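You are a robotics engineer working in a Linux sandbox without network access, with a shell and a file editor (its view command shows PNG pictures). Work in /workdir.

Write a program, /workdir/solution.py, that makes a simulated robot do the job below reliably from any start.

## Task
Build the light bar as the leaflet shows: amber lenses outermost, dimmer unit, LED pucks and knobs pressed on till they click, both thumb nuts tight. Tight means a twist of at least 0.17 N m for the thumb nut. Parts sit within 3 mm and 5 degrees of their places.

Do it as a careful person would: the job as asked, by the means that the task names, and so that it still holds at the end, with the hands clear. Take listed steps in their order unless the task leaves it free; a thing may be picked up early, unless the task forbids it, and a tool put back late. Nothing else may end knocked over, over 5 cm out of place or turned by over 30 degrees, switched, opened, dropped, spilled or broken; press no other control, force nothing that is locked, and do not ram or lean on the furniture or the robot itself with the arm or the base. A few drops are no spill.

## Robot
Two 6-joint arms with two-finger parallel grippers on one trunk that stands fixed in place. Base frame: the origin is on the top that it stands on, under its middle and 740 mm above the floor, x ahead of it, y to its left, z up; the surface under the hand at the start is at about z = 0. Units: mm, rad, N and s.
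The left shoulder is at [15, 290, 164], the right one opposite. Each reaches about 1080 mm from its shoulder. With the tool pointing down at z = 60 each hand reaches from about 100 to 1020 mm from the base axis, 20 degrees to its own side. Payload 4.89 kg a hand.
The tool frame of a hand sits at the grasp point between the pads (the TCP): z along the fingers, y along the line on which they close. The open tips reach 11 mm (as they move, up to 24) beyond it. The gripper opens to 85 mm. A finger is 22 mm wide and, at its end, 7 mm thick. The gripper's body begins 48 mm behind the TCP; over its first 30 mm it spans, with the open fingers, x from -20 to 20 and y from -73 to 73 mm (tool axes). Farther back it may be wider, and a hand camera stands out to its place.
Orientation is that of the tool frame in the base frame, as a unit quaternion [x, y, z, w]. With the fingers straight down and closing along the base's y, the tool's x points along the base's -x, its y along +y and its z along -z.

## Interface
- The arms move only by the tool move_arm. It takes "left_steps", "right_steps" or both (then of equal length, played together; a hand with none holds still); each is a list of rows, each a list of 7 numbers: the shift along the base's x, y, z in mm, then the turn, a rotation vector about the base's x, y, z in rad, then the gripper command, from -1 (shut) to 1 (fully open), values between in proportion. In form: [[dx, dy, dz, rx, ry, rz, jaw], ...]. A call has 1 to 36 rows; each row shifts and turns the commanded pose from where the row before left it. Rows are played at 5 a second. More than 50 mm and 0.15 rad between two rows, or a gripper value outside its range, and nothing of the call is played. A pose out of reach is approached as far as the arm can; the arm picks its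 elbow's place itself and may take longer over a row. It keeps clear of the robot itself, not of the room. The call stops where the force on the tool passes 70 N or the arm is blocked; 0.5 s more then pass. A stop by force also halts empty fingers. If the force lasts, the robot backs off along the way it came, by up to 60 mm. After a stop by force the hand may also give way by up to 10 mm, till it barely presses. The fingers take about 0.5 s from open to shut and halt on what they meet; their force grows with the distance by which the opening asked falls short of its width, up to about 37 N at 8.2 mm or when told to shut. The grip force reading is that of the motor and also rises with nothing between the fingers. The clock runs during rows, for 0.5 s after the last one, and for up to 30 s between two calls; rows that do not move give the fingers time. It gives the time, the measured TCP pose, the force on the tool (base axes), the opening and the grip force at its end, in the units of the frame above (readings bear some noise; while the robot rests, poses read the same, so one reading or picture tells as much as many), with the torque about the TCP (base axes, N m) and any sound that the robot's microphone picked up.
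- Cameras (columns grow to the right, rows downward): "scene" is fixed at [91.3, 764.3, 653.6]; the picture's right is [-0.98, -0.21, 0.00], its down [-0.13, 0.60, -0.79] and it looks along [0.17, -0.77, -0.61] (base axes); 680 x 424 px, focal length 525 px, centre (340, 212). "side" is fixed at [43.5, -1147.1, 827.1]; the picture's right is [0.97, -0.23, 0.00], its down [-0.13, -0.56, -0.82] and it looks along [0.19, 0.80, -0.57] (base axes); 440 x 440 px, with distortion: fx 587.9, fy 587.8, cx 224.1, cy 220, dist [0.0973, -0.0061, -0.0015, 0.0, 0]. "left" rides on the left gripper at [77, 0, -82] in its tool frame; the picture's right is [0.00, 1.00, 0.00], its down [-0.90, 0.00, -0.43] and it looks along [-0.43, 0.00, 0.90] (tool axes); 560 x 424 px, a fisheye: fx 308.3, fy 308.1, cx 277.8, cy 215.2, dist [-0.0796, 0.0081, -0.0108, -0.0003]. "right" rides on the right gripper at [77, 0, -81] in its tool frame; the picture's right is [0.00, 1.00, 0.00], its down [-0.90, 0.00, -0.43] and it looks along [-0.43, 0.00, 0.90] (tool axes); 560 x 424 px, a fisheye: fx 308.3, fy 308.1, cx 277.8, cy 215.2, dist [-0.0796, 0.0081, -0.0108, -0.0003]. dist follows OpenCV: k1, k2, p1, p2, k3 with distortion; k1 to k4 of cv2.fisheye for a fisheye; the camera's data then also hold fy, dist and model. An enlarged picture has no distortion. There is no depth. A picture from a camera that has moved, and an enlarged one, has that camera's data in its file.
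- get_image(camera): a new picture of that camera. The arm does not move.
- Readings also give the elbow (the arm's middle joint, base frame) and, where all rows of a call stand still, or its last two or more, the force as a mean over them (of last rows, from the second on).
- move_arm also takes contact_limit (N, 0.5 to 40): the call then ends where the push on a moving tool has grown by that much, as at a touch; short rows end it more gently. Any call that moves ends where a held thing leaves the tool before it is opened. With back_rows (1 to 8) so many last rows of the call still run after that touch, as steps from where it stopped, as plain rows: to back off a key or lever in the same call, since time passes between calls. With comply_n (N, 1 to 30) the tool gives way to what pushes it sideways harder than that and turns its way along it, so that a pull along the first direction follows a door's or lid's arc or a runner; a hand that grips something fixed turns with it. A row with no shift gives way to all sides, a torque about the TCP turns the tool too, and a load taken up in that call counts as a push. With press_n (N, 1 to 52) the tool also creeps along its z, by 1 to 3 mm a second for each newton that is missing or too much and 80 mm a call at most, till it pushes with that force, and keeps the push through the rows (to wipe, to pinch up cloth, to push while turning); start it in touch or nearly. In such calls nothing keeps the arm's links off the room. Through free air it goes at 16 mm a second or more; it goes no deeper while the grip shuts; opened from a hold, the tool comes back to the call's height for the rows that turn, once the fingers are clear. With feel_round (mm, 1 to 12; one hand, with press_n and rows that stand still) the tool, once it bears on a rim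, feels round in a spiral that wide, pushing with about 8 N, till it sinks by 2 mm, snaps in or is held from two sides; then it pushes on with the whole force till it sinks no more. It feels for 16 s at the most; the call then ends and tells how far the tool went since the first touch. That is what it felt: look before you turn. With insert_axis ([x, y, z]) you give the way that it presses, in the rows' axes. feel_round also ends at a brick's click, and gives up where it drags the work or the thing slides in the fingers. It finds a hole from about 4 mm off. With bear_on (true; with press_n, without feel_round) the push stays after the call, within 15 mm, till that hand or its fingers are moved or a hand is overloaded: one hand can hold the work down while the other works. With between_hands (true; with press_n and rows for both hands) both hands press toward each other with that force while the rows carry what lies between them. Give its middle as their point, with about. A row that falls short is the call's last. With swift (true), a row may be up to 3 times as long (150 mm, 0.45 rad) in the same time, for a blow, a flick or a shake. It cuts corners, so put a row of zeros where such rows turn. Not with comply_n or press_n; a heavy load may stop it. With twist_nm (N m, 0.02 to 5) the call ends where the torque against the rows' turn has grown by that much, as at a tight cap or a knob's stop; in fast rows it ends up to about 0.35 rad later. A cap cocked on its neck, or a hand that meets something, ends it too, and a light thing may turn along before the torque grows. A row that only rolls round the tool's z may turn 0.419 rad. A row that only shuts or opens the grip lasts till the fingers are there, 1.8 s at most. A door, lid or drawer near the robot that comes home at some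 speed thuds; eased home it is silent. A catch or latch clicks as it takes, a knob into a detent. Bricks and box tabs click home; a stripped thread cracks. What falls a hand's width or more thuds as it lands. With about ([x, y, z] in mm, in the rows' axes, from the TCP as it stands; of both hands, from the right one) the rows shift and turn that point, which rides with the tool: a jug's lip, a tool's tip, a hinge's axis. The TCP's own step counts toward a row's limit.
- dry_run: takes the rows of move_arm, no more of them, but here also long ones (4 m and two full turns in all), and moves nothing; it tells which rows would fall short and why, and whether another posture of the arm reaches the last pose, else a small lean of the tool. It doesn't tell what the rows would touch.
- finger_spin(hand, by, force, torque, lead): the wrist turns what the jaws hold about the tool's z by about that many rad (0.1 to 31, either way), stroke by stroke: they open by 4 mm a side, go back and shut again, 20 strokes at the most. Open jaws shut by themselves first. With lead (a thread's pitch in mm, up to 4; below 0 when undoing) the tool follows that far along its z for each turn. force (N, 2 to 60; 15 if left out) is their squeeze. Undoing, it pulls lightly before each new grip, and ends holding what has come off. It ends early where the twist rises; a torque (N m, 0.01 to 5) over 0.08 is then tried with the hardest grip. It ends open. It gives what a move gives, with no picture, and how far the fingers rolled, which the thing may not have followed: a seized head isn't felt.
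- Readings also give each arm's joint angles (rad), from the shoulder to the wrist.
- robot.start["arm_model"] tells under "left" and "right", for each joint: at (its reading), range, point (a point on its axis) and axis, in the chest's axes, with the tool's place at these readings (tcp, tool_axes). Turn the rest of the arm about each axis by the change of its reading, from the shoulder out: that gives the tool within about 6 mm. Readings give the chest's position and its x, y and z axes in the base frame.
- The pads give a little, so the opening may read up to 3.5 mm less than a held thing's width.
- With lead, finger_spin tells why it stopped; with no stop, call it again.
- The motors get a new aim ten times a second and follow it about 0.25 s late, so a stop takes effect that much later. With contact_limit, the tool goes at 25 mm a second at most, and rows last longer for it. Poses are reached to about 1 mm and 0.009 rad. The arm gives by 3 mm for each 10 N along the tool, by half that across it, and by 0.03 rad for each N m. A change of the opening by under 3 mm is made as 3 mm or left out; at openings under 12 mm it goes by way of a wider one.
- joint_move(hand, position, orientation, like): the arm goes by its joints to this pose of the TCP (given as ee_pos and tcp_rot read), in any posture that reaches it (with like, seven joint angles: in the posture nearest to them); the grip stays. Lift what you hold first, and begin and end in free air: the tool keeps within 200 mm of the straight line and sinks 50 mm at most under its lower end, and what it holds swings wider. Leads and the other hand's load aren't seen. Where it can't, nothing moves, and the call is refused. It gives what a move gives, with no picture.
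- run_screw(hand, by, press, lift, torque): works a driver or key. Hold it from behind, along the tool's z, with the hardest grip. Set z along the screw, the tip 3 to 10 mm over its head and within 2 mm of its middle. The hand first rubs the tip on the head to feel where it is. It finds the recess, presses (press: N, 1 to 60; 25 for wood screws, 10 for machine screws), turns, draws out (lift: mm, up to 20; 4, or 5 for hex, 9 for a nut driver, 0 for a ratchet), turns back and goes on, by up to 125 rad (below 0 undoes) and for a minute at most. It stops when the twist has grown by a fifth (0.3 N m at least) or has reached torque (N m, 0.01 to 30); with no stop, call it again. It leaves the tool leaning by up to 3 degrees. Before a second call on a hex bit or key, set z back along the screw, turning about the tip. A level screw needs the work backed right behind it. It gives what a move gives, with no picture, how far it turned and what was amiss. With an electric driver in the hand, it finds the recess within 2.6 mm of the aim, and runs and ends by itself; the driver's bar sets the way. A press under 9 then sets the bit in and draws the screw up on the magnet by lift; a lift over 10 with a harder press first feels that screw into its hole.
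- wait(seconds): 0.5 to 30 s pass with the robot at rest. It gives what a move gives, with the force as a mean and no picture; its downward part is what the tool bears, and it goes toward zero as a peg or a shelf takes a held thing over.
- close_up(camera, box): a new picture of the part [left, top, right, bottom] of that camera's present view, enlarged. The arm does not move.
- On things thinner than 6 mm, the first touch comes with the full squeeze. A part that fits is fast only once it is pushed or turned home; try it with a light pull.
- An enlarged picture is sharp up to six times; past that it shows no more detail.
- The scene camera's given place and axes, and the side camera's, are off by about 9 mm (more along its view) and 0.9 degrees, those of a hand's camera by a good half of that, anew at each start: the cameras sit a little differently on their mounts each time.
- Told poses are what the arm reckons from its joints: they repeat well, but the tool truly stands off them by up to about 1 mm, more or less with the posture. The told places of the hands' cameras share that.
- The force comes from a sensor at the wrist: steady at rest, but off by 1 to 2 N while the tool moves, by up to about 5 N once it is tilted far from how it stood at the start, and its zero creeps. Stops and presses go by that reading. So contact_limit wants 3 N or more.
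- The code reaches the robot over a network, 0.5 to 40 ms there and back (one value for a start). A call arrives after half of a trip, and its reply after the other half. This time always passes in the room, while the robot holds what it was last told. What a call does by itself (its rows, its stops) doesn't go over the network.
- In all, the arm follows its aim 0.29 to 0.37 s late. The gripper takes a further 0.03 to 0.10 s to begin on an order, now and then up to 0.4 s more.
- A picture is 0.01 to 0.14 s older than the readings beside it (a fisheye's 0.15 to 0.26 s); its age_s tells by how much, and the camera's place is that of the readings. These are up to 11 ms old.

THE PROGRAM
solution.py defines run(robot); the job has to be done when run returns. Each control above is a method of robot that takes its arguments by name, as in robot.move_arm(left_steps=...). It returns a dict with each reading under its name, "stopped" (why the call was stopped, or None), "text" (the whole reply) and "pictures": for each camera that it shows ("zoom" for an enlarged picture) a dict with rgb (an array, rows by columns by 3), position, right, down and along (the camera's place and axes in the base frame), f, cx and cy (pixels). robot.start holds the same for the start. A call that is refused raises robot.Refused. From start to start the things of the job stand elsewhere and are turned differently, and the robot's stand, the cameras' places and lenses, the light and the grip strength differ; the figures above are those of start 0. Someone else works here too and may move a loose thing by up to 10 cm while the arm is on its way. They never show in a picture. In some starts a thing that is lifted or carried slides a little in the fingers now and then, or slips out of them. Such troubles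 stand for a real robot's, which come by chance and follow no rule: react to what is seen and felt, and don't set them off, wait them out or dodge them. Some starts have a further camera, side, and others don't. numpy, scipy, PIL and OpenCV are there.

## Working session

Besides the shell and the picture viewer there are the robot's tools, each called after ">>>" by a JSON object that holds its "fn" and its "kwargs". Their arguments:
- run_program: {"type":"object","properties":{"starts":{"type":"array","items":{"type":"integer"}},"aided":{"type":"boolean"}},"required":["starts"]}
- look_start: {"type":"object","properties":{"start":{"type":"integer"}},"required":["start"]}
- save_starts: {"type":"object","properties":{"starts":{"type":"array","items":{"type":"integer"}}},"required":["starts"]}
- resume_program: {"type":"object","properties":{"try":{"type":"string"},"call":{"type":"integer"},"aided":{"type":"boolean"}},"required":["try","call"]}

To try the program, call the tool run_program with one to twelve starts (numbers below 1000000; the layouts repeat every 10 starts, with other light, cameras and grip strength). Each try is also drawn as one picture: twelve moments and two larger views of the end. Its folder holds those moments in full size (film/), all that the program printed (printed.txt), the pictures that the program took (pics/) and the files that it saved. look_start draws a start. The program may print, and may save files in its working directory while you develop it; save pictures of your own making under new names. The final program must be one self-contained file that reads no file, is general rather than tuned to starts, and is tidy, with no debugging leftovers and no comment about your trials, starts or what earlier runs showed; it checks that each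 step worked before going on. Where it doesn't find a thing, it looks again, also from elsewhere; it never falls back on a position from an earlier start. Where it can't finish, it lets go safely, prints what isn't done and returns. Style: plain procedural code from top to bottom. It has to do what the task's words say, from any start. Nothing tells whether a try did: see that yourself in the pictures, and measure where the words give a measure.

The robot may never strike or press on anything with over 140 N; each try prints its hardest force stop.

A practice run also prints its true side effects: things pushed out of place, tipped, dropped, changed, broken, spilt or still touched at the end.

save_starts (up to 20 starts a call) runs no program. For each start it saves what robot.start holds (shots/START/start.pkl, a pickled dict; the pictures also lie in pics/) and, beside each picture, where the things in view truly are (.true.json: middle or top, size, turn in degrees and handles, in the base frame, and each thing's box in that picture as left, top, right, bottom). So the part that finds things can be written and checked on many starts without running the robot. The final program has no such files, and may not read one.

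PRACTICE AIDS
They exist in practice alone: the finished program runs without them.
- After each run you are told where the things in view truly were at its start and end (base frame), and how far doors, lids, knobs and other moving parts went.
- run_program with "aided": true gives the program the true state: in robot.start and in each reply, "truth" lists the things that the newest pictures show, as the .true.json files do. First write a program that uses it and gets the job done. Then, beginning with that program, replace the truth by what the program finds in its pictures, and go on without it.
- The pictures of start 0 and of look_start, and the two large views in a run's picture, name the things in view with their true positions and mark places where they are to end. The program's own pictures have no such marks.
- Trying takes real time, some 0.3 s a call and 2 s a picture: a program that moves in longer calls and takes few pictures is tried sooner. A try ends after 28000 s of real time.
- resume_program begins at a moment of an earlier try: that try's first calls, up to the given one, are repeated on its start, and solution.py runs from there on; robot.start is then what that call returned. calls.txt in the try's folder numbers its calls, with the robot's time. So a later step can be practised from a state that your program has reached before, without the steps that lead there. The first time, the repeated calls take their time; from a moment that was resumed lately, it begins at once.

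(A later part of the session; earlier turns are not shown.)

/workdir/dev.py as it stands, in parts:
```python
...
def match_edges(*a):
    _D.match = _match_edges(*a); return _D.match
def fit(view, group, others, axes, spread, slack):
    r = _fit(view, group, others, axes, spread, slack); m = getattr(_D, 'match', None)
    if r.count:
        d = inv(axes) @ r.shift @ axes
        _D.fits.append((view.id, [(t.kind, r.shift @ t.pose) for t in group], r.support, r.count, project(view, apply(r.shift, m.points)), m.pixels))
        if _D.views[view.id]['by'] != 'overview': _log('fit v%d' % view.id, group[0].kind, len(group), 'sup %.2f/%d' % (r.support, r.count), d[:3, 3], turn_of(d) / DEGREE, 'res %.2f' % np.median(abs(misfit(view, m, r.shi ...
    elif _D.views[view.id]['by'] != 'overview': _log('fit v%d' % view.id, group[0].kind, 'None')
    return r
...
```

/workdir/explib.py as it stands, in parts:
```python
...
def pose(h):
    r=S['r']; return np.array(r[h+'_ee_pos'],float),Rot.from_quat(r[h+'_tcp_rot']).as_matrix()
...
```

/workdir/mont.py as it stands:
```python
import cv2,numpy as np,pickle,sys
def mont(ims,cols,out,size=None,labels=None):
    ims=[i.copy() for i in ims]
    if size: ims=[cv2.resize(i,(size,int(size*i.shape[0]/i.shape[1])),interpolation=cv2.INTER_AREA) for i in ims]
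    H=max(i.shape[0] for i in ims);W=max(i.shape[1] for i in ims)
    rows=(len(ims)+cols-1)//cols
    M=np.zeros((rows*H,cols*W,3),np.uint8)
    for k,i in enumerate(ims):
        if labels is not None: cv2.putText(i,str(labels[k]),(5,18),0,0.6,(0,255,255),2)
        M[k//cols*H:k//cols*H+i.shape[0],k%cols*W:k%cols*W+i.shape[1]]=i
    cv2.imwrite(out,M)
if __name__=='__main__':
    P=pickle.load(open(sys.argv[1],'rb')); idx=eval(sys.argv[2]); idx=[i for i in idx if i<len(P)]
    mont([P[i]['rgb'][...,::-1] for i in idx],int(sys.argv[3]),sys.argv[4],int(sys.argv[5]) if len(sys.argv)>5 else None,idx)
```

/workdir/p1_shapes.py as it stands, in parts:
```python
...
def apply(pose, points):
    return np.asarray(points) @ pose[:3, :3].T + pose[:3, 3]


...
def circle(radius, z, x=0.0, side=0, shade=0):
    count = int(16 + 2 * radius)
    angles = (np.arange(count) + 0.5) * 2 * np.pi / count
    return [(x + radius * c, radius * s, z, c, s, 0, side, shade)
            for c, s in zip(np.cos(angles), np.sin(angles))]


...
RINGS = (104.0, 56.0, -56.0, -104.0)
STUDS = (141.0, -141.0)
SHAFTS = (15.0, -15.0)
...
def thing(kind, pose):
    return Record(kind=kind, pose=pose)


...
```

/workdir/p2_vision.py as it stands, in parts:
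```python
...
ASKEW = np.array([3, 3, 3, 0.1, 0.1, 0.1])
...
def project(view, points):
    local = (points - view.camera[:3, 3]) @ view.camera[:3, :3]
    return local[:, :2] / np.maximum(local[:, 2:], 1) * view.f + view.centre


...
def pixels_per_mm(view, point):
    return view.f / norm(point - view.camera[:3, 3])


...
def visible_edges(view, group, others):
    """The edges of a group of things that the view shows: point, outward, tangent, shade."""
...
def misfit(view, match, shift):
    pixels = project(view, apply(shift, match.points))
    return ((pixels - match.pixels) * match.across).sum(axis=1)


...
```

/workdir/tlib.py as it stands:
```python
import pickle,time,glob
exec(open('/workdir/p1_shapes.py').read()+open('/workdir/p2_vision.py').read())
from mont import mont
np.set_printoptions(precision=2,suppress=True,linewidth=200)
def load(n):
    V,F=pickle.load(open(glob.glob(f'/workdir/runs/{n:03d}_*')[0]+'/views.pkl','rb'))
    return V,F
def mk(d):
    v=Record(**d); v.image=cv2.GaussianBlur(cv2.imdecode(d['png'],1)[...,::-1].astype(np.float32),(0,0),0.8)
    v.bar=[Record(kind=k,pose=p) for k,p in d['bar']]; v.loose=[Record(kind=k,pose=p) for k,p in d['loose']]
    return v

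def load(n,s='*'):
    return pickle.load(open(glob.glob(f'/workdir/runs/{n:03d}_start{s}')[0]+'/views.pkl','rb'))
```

View /workdir/v/a.png

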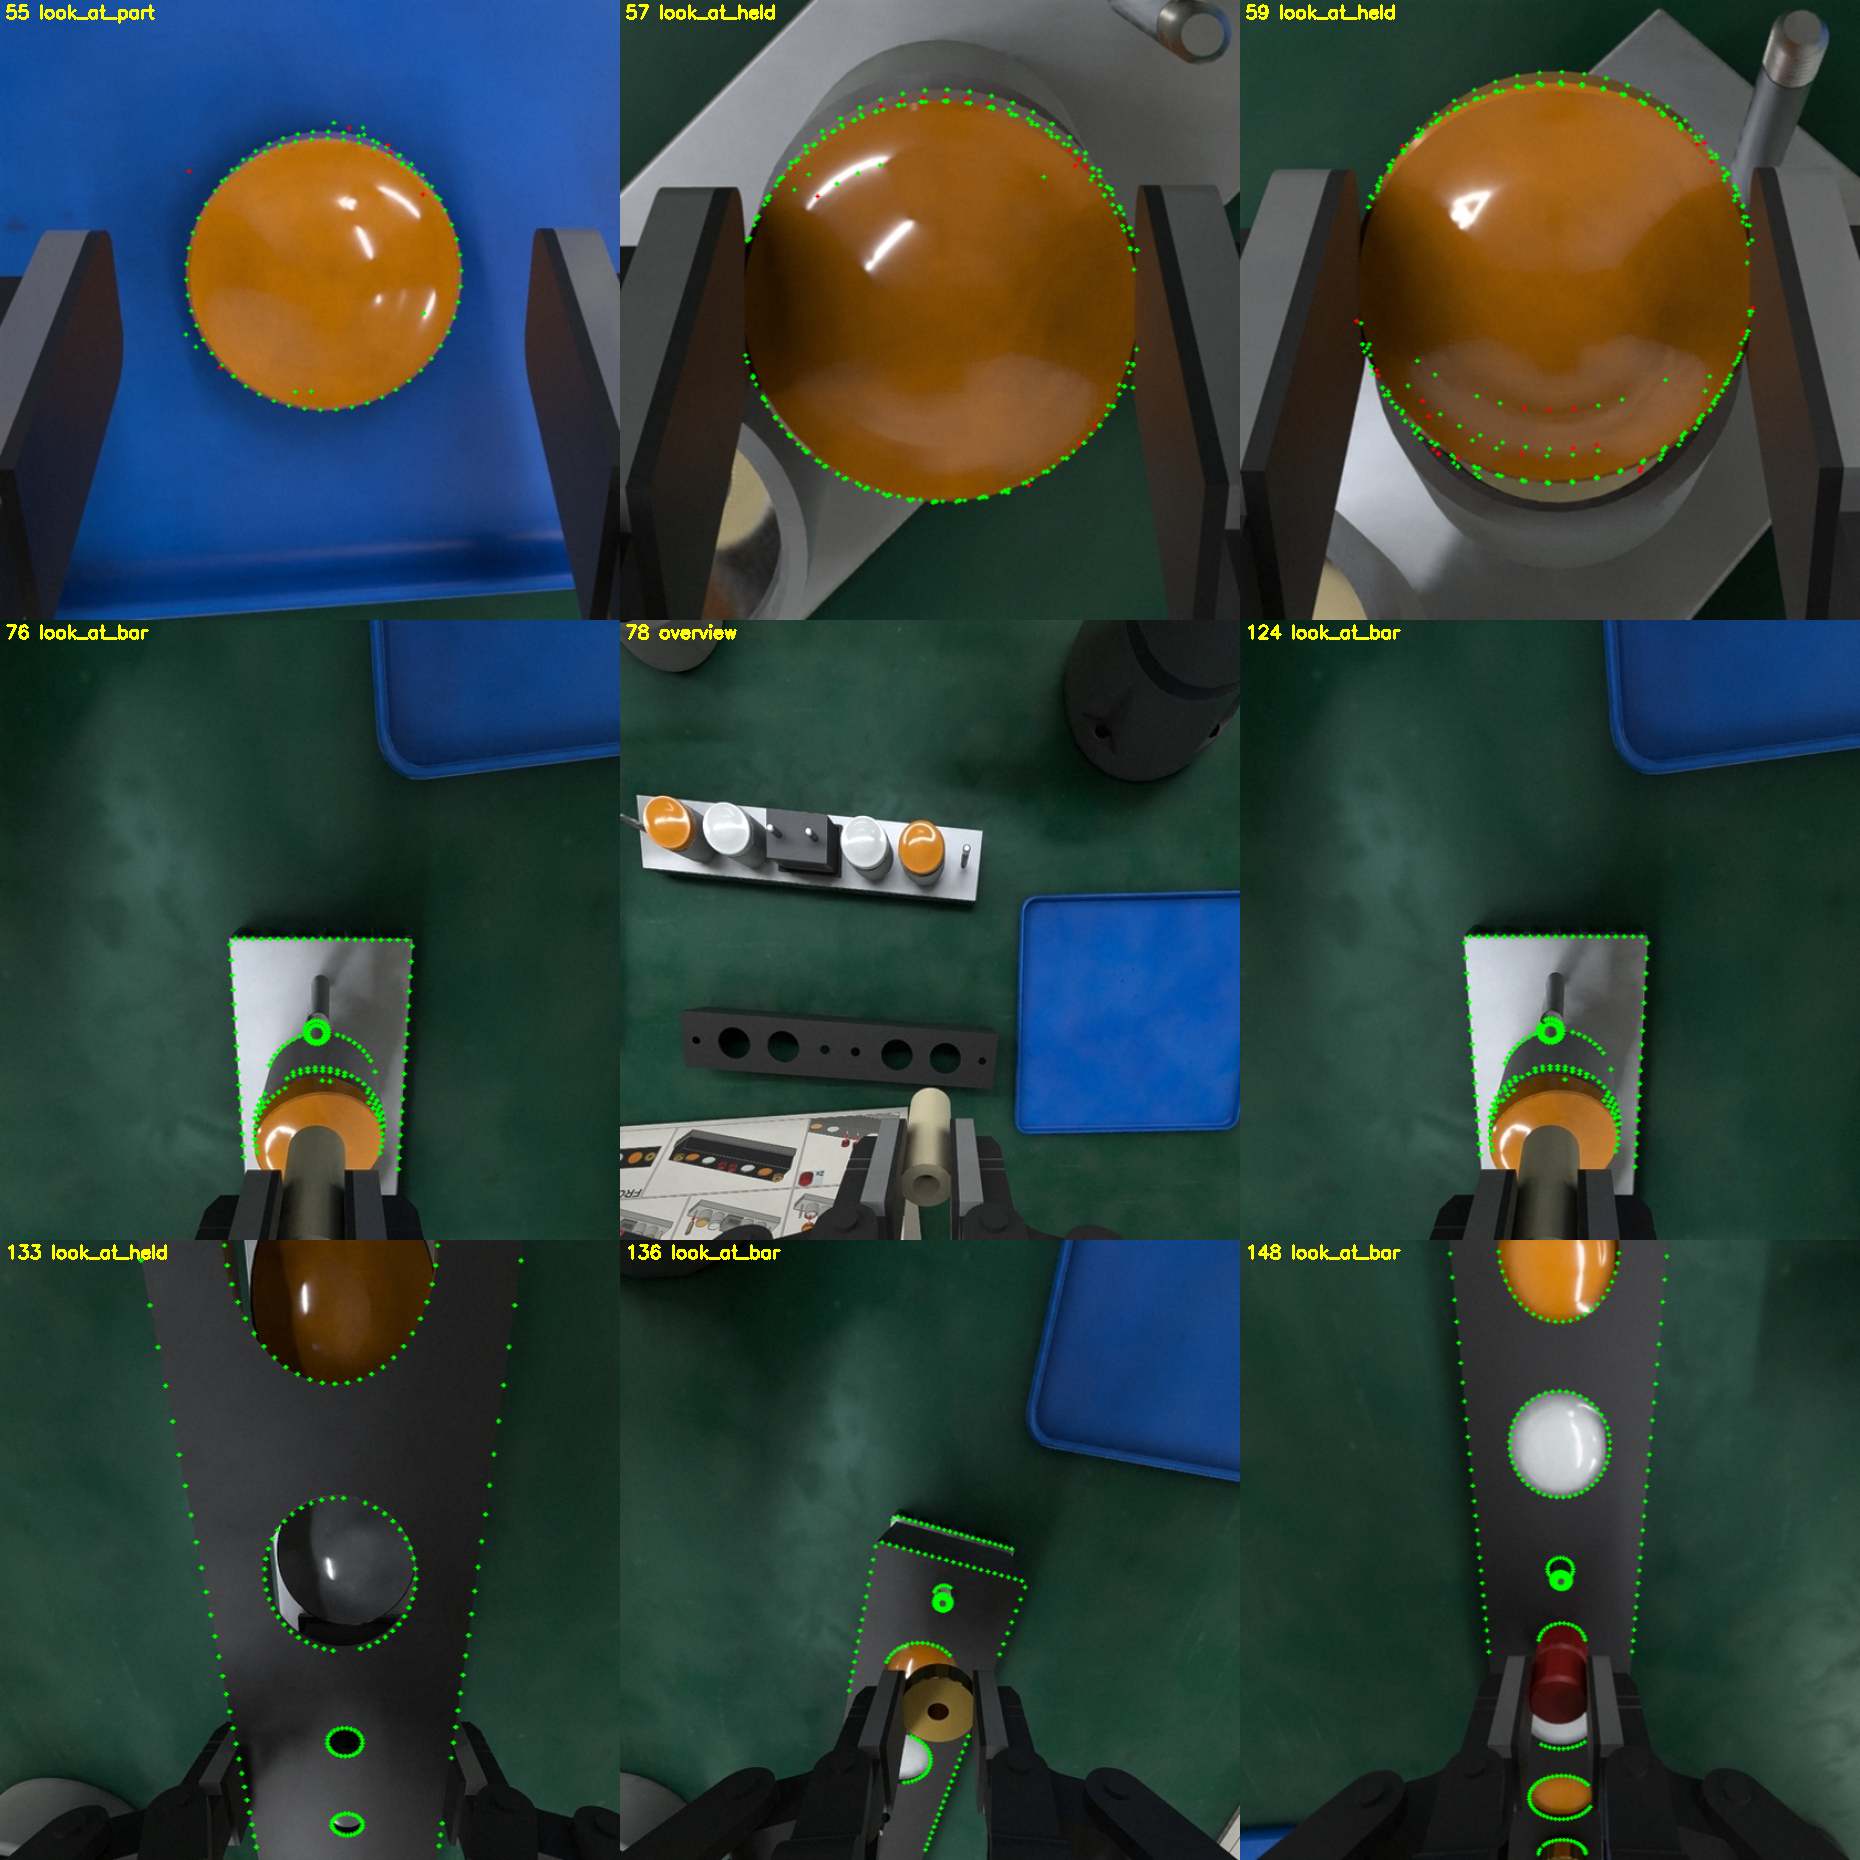

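```bash
cd /workdir && cat > t8.py <<'EOF'
from tlib import *
import sys
V,F=load(15,sys.argv[1]); ims=[]; lab=[]
for i in eval(sys.argv[2]):
    d=V[i]; v=mk(d)
    held=[thing(d['held'][0],d['tool']@d['held'][1])] if d['held'] else []
    if d['by']=='look_at_held':
        fs=[f for f in F if f[0]==i]; f=max(fs,key=lambda f:f[2]*f[3]); others=v.bar
    else:
        f=[f for f in F if f[0]==i and len(f[1])>1][-1]; others=held+v.loose
    g=[thing(*t) for t in f[1]]
    E=visible_edges(v,g,others); sc=pixels_per_mm(v,E[:,:3].mean(0)); fin=max(2,0.4*sc)
    m=match_edges(v,E,np.eye(4),fin); e=misfit(v,m,np.eye(4))
    im=cv2.imdecode(d['png'],1); im=(255*(im/255.)**0.6).astype(np.uint8)
    P=lambda p:tuple(int(round(x*16)) for x in p)
    for p in project(v,E[:,:3]): cv2.circle(im,P(p),20,(0,0,255),-1,cv2.LINE_AA,4)
    for p,k in zip(project(v,m.points),e): cv2.circle(im,P(p),22,(0,255,0) if abs(k)<0.45*fin else (0,255,255),-1,cv2.LINE_AA,4)
    px=project(v,E[:,:3]); lo=np.maximum(px.min(0)-30,0).astype(int); hi=(px.max(0)+30).astype(int); s=max(hi-lo); c=(lo+hi)//2
    k=620/s; ims.append(cv2.warpAffine(im,np.array([[k,0,310-k*c[0]],[0,k,310-k*c[1]]]),(620,620),flags=cv2.INTER_CUBIC))
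    lab.append(f'{i} sup {(abs(e)<0.45*fin).sum()/len(E):.2f} n{len(E)} noise {v.noise:.1f} sc {sc:.1f}')
mont(ims,3,'v/a.png',620,lab)
EOF
python3 t8.py 1 "[76,126,72,53,21,133,136,144,132]"
```

```text
(no output)
```

View /workdir/v/a.png

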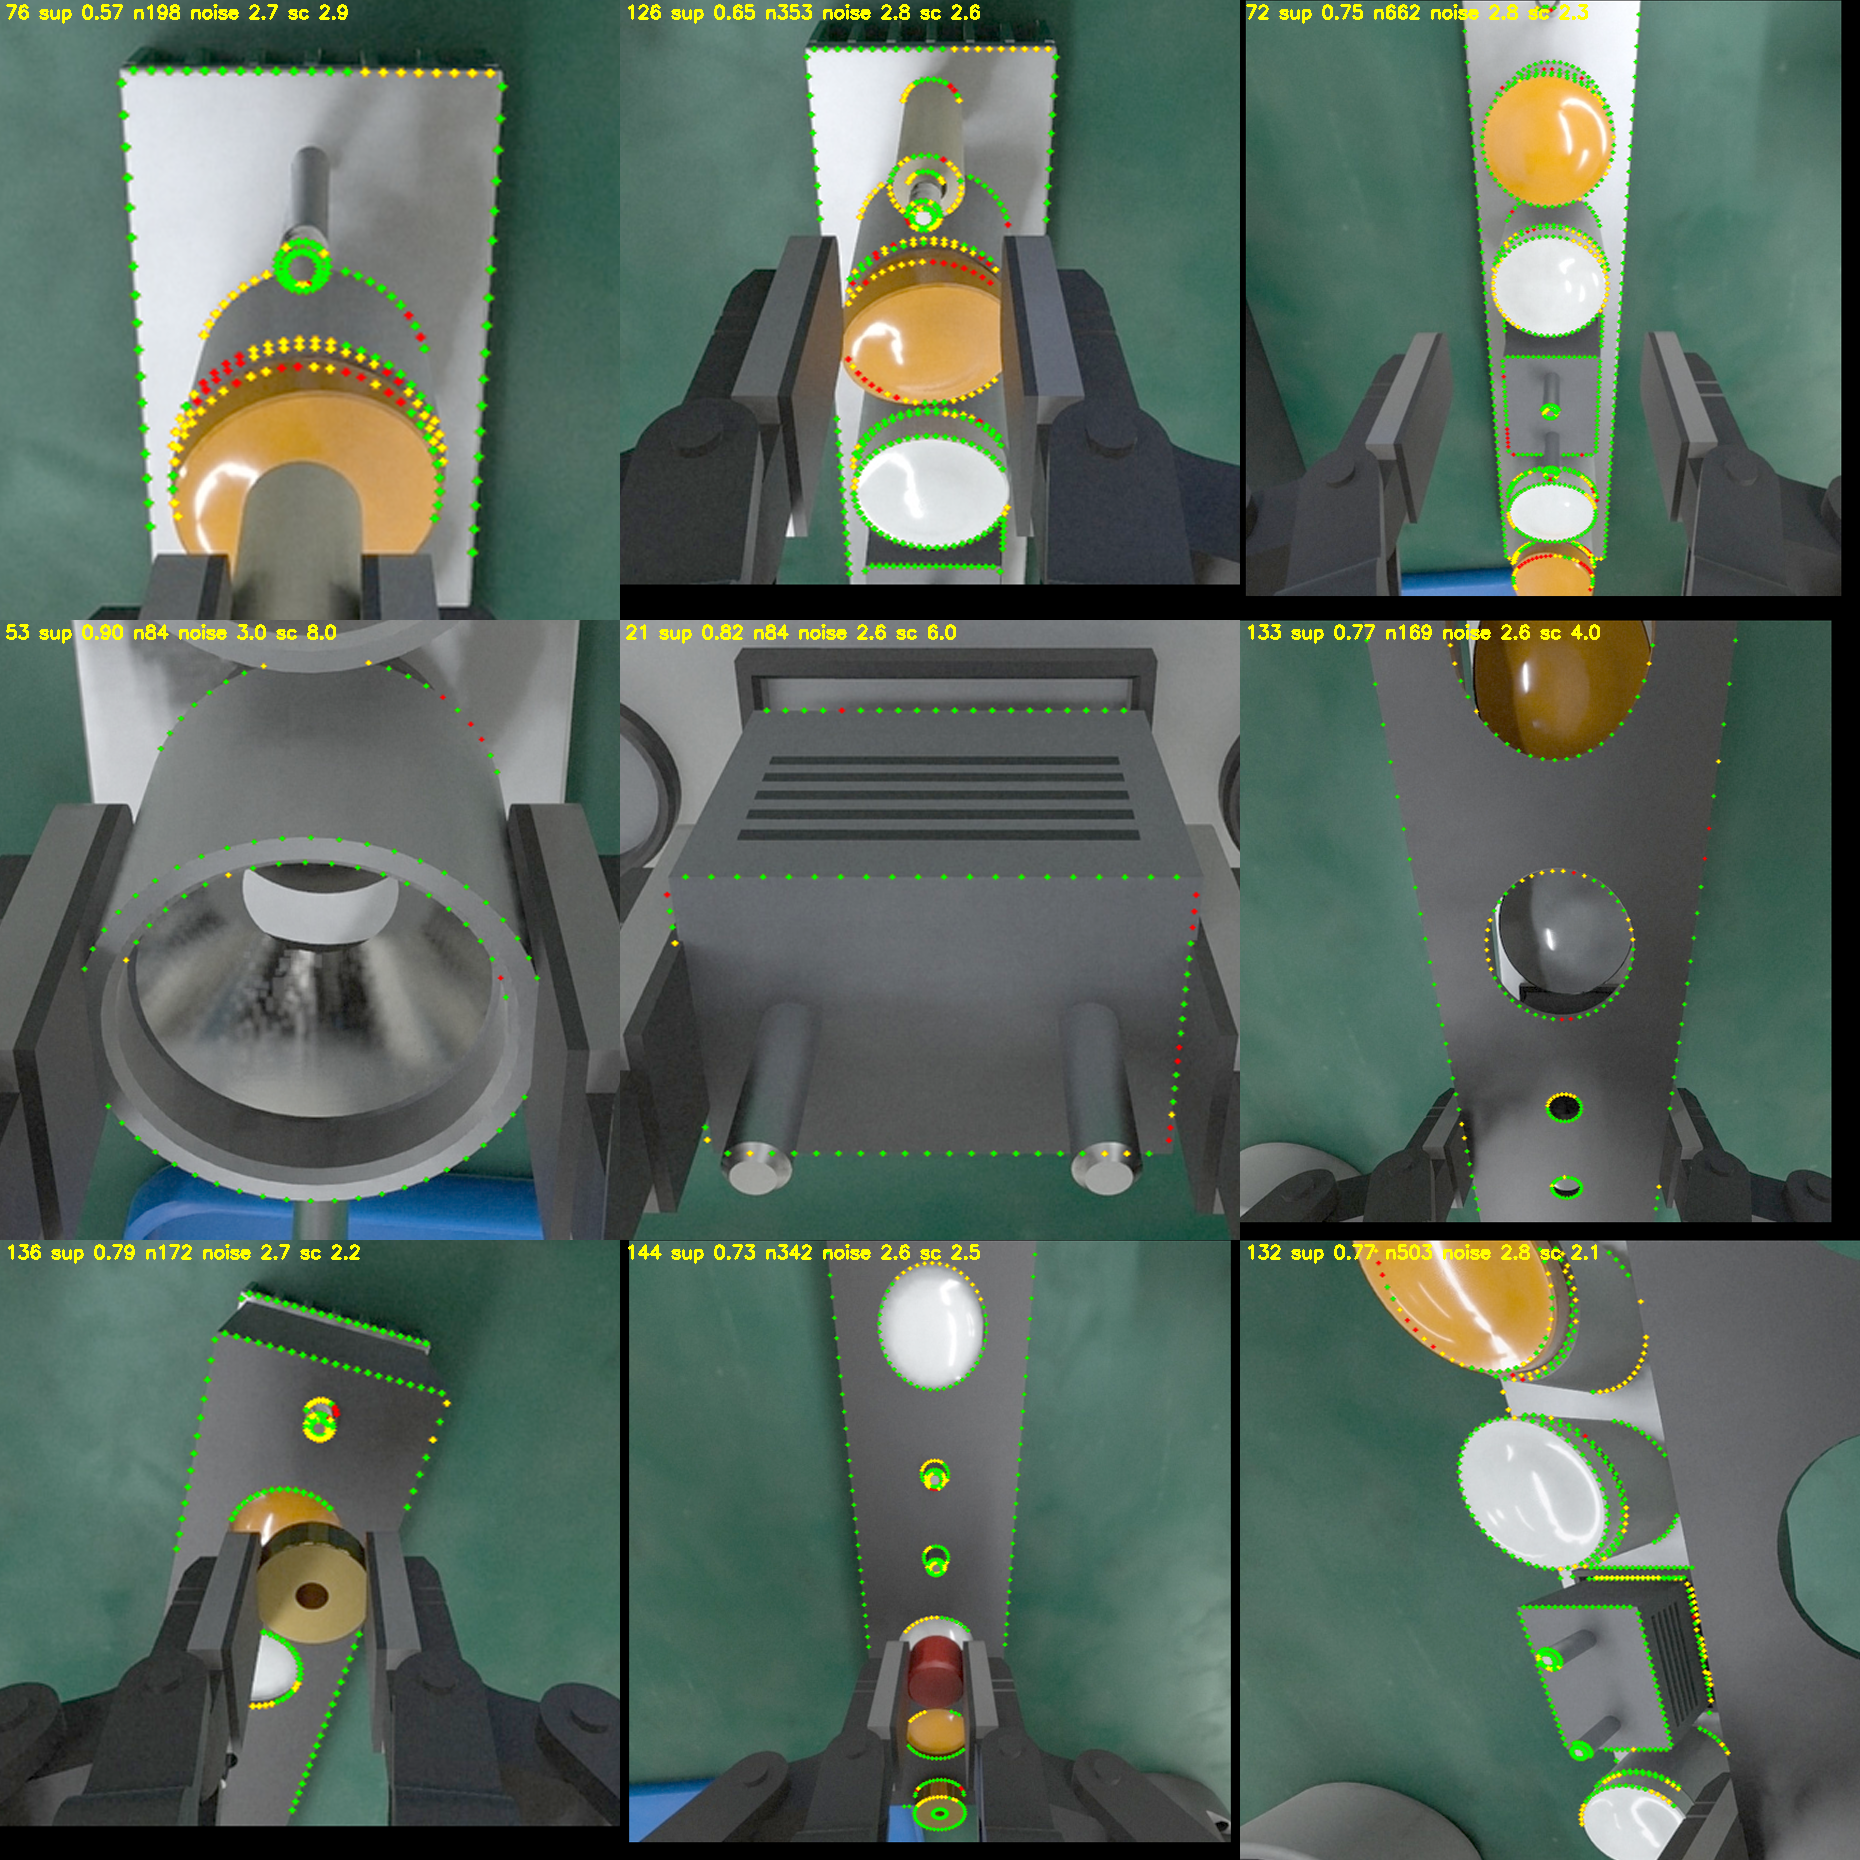

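```bash
cd /workdir && cat > t9.py <<'EOF'
from tlib import *
# signed residuals (mm, outward) of the cover's edge groups
import sys
acc={}
for run,s in ((15,'1'),(15,'2')):
  V,F=load(run,s)
  for i,d in enumerate(V):
    fs=[f for f in F if f[0]==i and any(t[0]=='cover' for t in f[1]) and f[2]>0.6]
    if not fs or d['by']=='overview': continue
    f=max(fs,key=lambda f:f[2]*f[3]); v=mk(d); g=[thing(*t) for t in f[1]]; c=[t for t in g if t.kind=='cover'][0]
    held=[thing(d['held'][0],d['tool']@d['held'][1])] if d['held'] and d['held'][0]!='cover' else []
    others=[t for t in g if t.kind in('knob','thumb nut','peg')]+held
    r=fit(v,[c],others,c.pose,ASKEW,0.6); c=thing('cover',r.pose)
    E=visible_edges(v,[c],others); sc=pixels_per_mm(v,E[:,:3].mean(0))
    m=match_edges(v,E,np.eye(4),max(3,0.8*sc)); e=-misfit(v,m,np.eye(4))
    L=apply(inv(c.pose),m.points); row={}
    for p,w,k in zip(L,m.points,e):
        x=min((0,)+RINGS+SHAFTS+STUDS,key=lambda x:abs(x-p[0]) if x else 999)
        if abs(p[1])>27: key='side'; n=np.array([0,np.sign(p[1]),0])
        elif abs(p[0])>153: key='end'; n=np.array([np.sign(p[0]),0,0])
        else:
            n=np.array([p[0]-x,p[1],0]); n/=norm(n); key='h%d'%abs(x)
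            key+='n' if (c.pose[:3,:3]@n)@(v.camera[:3,3]-w)>0 else 'f'
        a,b=project(v,np.array([w,w+c.pose[:3,:3]@n*0.1])); s_=norm(b-a)*10
        row.setdefault(key,[]).append(k/s_)
    print(s,i,d['by'][8:],'%.2f'%r.support,{k:round(float(np.median(x)),2) for k,x in sorted(row.items()) if len(x)>5})
EOF
python3 t9.py
```

```text
1 131 part 0.99 {'h104n': 0.03, 'h15f': 0.13, 'h15n': 0.11, 'h56f': 0.08, 'h56n': 0.11, 'side': -0.02}
1 133 held 0.75 {'h104f': 0.09, 'h104n': 0.01, 'h15f': 0.05, 'h15n': 0.32, 'h56f': 0.16, 'side': -0.02}
1 134 bar 0.92 {'h104f': 0.16, 'h104n': 0.09, 'h15f': 0.21, 'h15n': 0.03, 'h56f': 0.1, 'h56n': 0.04, 'side': -0.0}
1 136 bar 0.88 {'end': -0.02, 'h104n': 0.17, 'h141n': -0.7, 'h56f': 0.18, 'h56n': 0.12, 'side': 0.01}
1 138 bar 0.94 {'end': -0.02, 'h104f': 0.2, 'h104n': 0.12, 'h56f': 0.06, 'h56n': 0.16, 'side': -0.08}
1 140 bar 0.86 {'end': -0.04, 'h104n': 0.19, 'h141n': -0.11, 'h15f': 0.08, 'h15n': 0.03, 'h56f': 0.04, 'h56n': 0.28, 'side': 0.05}
1 142 bar 0.78 {'end': 0.03, 'h104f': -0.01, 'h104n': 0.16, 'h56f': -0.01, 'h56n': 0.34, 'side': -0.04}
1 144 bar 0.88 {'h104f': 0.07, 'h104n': 0.17, 'h15f': 0.14, 'h15n': 0.0, 'h56f': 0.02, 'h56n': 0.2, 'side': 0.03}
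1 146 bar 0.86 {'end': 0.19, 'h104f': 0.05, 'h104n': 0.21, 'h15n': 0.01, 'h56f': 0.16, 'h56n': 0.21, 'side': 0.0}
1 148 bar 0.87 {'h104f': 0.06, 'h104n': 0.33, 'h15n': 0.05, 'h56f': 0.09, 'side': -0.0}
1 150 bar 0.81 {'end': -0.1, 'h104f': 0.05, 'h104n': 0.08, 'h56f': -0.07, 'h56n': -0.13, 'side': -0.03}
2 76 part 0.99 {'h104f': 0.02, 'h104n': 0.04, 'h141f': -0.21, 'h141n': -0.1, 'h15f': 0.12, 'h15n': 0.12, 'h56f': 0.07, 'h56n': 0.08, 'side': -0.04}
2 78 held 0.73 {'h104f': -0.03, 'h104n': -0.0, 'h15f': 0.11, 'h15n': 0.3, 'h56f': 0.11, 'h56n': 0.47, 'side': -0.03}
2 79 bar 0.81 {'h104f': 0.23, 'h104n': 0.15, 'h15f': 0.15, 'h15n': -0.03, 'h56f': 0.13, 'h56n': 0.07, 'side': 0.02}
2 81 bar 0.84 {'end': -0.01, 'h104f': 0.06, 'h104n': 0.03, 'h141n': 0.01, 'h56f': 0.01, 'h56n': 0.38, 'side': -0.01}
2 83 bar 0.65 {'end': 0.29, 'h104f': 0.01, 'h104n': 0.05, 'h56f': 0.03, 'h56n': 0.07, 'side': 0.04}
2 85 bar 0.85 {'end': -0.03, 'h104n': 0.19, 'h141n': -0.4, 'h56f': -0.42, 'side': 0.01}
2 87 bar 0.89 {'end': -0.07, 'h104f': 0.13, 'h104n': 0.08, 'h56f': 0.09, 'h56n': 0.11, 'side': -0.03}
2 89 bar 0.89 {'h104f': 0.13, 'h104n': 0.24, 'h15f': 0.19, 'h15n': 0.01, 'h56f': 0.05, 'h56n': 0.17, 'side': 0.03}
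2 91 bar 0.85 {'h104f': 0.09, 'h104n': 0.16, 'h15f': 0.17, 'h15n': 0.01, 'h56f': 0.11, 'h56n': 0.17, 'side': 0.03}
2 93 bar 0.92 {'end': 0.05, 'h104f': 0.07, 'h104n': 0.19, 'h15n': 0.02, 'h56f': 0.09, 'h56n': 0.2, 'side': -0.01}
2 95 bar 0.89 {'h104f': 0.09, 'h104n': 0.31, 'h15n': 0.07, 'h56f': 0.05, 'side': 0.01}
2 97 bar 0.81 {'end': 0.04, 'h104f': 0.18, 'h104n': 0.15, 'h56f': -0.28, 'h56n': 0.13, 'side': 0.01}
```

```bash
cd /workdir && ls && wc -l p*.py && cat build.sh && cat p1_shapes.py
```

```text
__pycache__
build.sh
cal0.pkl
dev.py
explib.py
main.py
meas.py
mont.py
old
p1_shapes.py
p2_vision.py
p3_motion.py
p4_task.py
pics
plot.py
runs
shots
show.py
solution.py
start0
summ.py
t1.py
t2.py
t3.py
t4.py
t5.py
t6.py
t7.py
t8.py
t9.py
tlib.py
trace.txt
v
x1.py
  217 p1_shapes.py
  211 p2_vision.py
  316 p3_motion.py
  335 p4_task.py
   13 plot.py
 1092 total
#!/bin/bash
# usage: build.sh [final|verbose|quiet] [extra file]
cd /workdir
cat p1_shapes.py p2_vision.py p3_motion.py p4_task.py > main.py
if [ "$1" = final ]; then cp main.py solution.py; else
{ cat main.py; [ -n "$2" ] && cat $2; echo; echo "_VERBOSE = $([ "$1" = verbose ] && echo True || echo False)"; echo "_TRACE = '$(cat trace.txt | tr '\n' ' ')'"; cat dev.py; } > solution.py; fi
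python3 -m py_compile solution.py && wc -l main.py
"""Builds the light bar.

Things are found and measured by fitting their edges in the hand cameras'
pictures. Each step is checked by touch, sound and sight before the next one.
Lengths are in mm, angles in rad, poses are 4 x 4 matrices.
"""
from types import SimpleNamespace as Record

import cv2
import numpy as np
from numpy.linalg import inv, norm
from scipy.optimize import least_squares
from scipy.spatial.transform import Rotation

HANDS = ("left", "right")
DEGREE = np.pi / 180
CARRY_HEIGHT = 95.0
OPEN = 85.0
TRAY_FLOOR = 4.4
TRAY_RIM = 13.0
NUT_TORQUE = 0.25


# ---------------------------------------------------------------- frames

def frame(place=(0, 0, 0), turn=(0, 0, 0)):
    pose = np.eye(4)
    pose[:3, :3] = cv2.Rodrigues(np.array(turn, float))[0]
    pose[:3, 3] = place
    return pose


def apply(pose, points):
    return np.asarray(points) @ pose[:3, :3].T + pose[:3, 3]


def raised(pose, by):
    return frame((0, 0, by)) @ pose


def turn_of(pose):
    return Rotation.from_matrix(pose[:3, :3]).as_rotvec()


def yaw_of(pose):
    return np.arctan2(-pose[0, 1], pose[1, 1])


def tilt_of(pose):
    return np.arccos(np.clip(pose[2, 2], -1, 1))


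def wrapped(angle, period=2 * np.pi):
    return (angle + period / 2) % period - period / 2


def change_between(start, end):
    """The shift and the turn, in base axes, that lead from one pose to another."""
    return np.r_[end[:3, 3] - start[:3, 3], turn_of(end @ inv(start))]


def upright(place, yaw=0.0):
    return frame(place, (0, 0, yaw))


def pointing_down(place, yaw, lean=0.0):
    """A tool pose that leans about the line on which the fingers close."""
    return upright(place, yaw) @ frame(turn=(0, np.pi + lean, 0))


# ---------------------------------------------------------------- shapes
# An edge row holds a point, the outward direction, the side from which the edge
# shows, and whether it gets lighter or darker outward (0 for either).

NEAR, FAR = 1, -1
LIGHTER, DARKER = 1, -1
# A tint is the least and the most green and blue, as shares of red.
RED = ((0.0, 0.0), (0.55, 0.65))
AMBER = ((0.4, 0.0), (0.88, 0.62))
YELLOW = ((0.6, 0.0), (1.12, 0.74))
GREY = ((0.8, 0.65), (1.4, 1.6))


def circle(radius, z, x=0.0, side=0, shade=0):
    count = int(16 + 2 * radius)
    angles = (np.arange(count) + 0.5) * 2 * np.pi / count
    return [(x + radius * c, radius * s, z, c, s, 0, side, shade)
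            for c, s in zip(np.cos(angles), np.sin(angles))]


def rectangle(a, b, z, side=0, shade=0):
    rows = []
    for sign in (1, -1):
        rows += [(x, sign * b, z, 0, sign, 0, side, shade)
                 for x in np.linspace(2 - a, a - 2, int(12 + a / 3))]
        rows += [(sign * a, y, z, sign, 0, 0, side, shade)
                 for y in np.linspace(2 - b, b - 2, int(12 + b / 3))]
    return rows


def block(a, b, bottom, top, x=0.0, y=0.0):
    """A solid box of half sizes a and b; with b = 0, a cylinder of radius a."""
    return frame((x, y, (bottom + top) / 2)), (a, b, (top - bottom) / 2)


def shape(edges, solids, face, width=0.0, tips=0.0, is_round=True, tints=()):
    """face: height of the top face; width, tips: where the fingers take it."""
    edges = np.array(edges, float)
    return Record(edges=edges, solids=solids, face=face, width=width, tips=tips,
                  is_round=is_round, tints=tints, radius=norm(edges[:, :2], axis=1).max(),
                  height=max(pose[2, 3] + size[2] for pose, size in solids))


PLATE = 24.0
STUD_TOP = 79.0
SHAFT_TOP = 80.0
RINGS = (104.0, 56.0, -56.0, -104.0)
STUDS = (141.0, -141.0)
SHAFTS = (15.0, -15.0)


def sink_edges():
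    rows = rectangle(155.6, 29.75, PLATE, 0, DARKER)
    rows += rectangle(28.5, 21.5, PLATE, NEAR, LIGHTER) + rectangle(28.5, 21.5, PLATE + 5, FAR, LIGHTER)
    rows += rectangle(25.5, 18.5, PLATE, FAR, DARKER) + rectangle(25.5, 18.5, PLATE + 4, NEAR, DARKER)
    for x in RINGS:
        rows += circle(15.9, PLATE, x, NEAR, LIGHTER) + circle(15.9, PLATE + 3, x, FAR, LIGHTER)
    return rows


def cover_edges():
    rows = rectangle(154, 28, 46)
    for places, radius in ((RINGS, 15.5), (SHAFTS, 4.5), (STUDS, 3.75)):
        for x in places:
            rows += circle(radius, 46, x)
    return rows


def lens(tint):
    return shape(circle(19, 13.4) + circle(19, 6, side=NEAR),
                 [block(19, 0, 6, 13.4), block(15, 0, 0, 17.5)], 13.4, 38, 7,
                 tints=[(6, 17, tint), (15, 15, tint)])


SHAPES = {
    "heat sink": shape(sink_edges(),
                       [block(156, 30, 0, PLATE)] + [block(3, 0, PLATE, STUD_TOP, x) for x in STUDS],
                       PLATE, is_round=False),
    "peg": shape(circle(2.1, 0) + circle(3.05, -1), [block(3, 0, -9, 0)], 0),
    "dimmer unit": shape(rectangle(25, 18, 38) + rectangle(25, 18, 0.4, NEAR),
                         [block(25, 18, 0, 38)] + [block(3, 0, 38, 56, x) for x in SHAFTS],
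                         38, 36, 14, is_round=False, tints=[(8, 38, GREY)]),
    "LED puck": shape(circle(13, 10.5) + circle(6, 12.6) + circle(13, 0.8, side=NEAR),
                      [block(13, 0, 0, 10.5), block(7, 0, 10.5, 12.6)], 10.5, 26, 3,
                      tints=[(3, 12.6, YELLOW), (10.5, 10.5, GREY)]),
    "reflector cup": shape(circle(20, 34.5) + circle(17, 33.5, side=NEAR) + circle(20, 0, side=NEAR),
                           [block(20, 0, 0, 34.5)], 34.5, 40, 10, tints=[(18.8, 34.5, GREY)]),
    "amber lens": lens(AMBER),
    "opal lens": lens(GREY),
    "spacer sleeve": shape(circle(7, 43) + circle(3.53, 43, shade=LIGHTER) + circle(7, 0, side=NEAR),
                           [block(7, 0, 0, 43)], 43, 14, 24, tints=[(5.2, 43, GREY)]),
    "cover": shape(cover_edges(), [block(154, 28, 0, 46)], 46, 56, 18, is_round=False),
    "thumb nut": shape(circle(12, 13) + circle(3.35, 13, shade=LIGHTER) + circle(12.1, 4.3, side=NEAR),
                       [block(12, 0, 0, 13)], 13, 24, 3, tints=[(7.5, 13, YELLOW)]),
    "knob": shape(circle(9, 14.1, side=FAR) + circle(8, 15, side=NEAR) + circle(9, 0.15, side=NEAR),
                  [block(9, 0, 0, 15)], 14.5, 18, 3, tints=[(4, 15, RED)]),
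}
POST = [block(55, 0, 0, 100), block(105, 40, 0, 135)]


def thing(kind, pose):
    return Record(kind=kind, pose=pose)


def without(things, one):
    return [other for other in things if other is not one]


def solids_of(things):
    return [(one.pose @ pose, size) for one in things for pose, size in SHAPES[one.kind].solids]


def tip_reach(width):
    """How far the fingertips reach beyond the TCP at an opening."""
    return 24 - 13 * ((width - 14) / 71) ** 2


def gripper_solids(tool, width):
    tip = tip_reach(width)
    parts = [block(20, 73, -80, -48), block(38, 38, -130, -78),
             block(17, 22, -120, -84, x=81), block(14, 30, -122, -82, x=-42)]
    for sign in (1, -1):
        parts += [block(11, 3.5, tip - 38, tip, y=sign * (width / 2 + 3.5)),
                  block(11, 6.5, tip - 38, tip - 7, y=sign * (width / 2 + 6.5)),
                  block(18, 15, -50, tip - 38, y=sign * (width / 2 + 15))]
    return [(tool @ pose, size) for pose, size in parts]


def points_on(solids):
    """Points spread through box solids, their corners among them."""
    points = []
    for pose, size in solids:
        axes = [np.linspace(-half, half, 2 + int(half / 3.5)) for half in size]
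        points.append(apply(pose, np.stack(np.meshgrid(*axes), -1).reshape(-1, 3)))
    return np.vstack(points)


def gap(points, solids):
    """The distance from each point to the nearest solid, below zero inside one."""
    nearest = np.full(len(points), 1000.0)
    for pose, (a, b, half_height) in solids:
        x, y, z = np.abs(pose[:3, :3].T @ (points - pose[:3, 3]).T)
        sideways = np.maximum(x - a, y - b) if b else np.sqrt(x * x + y * y) - a
        nearest = np.minimum(nearest, np.maximum(sideways, z - half_height))
    return nearest
```

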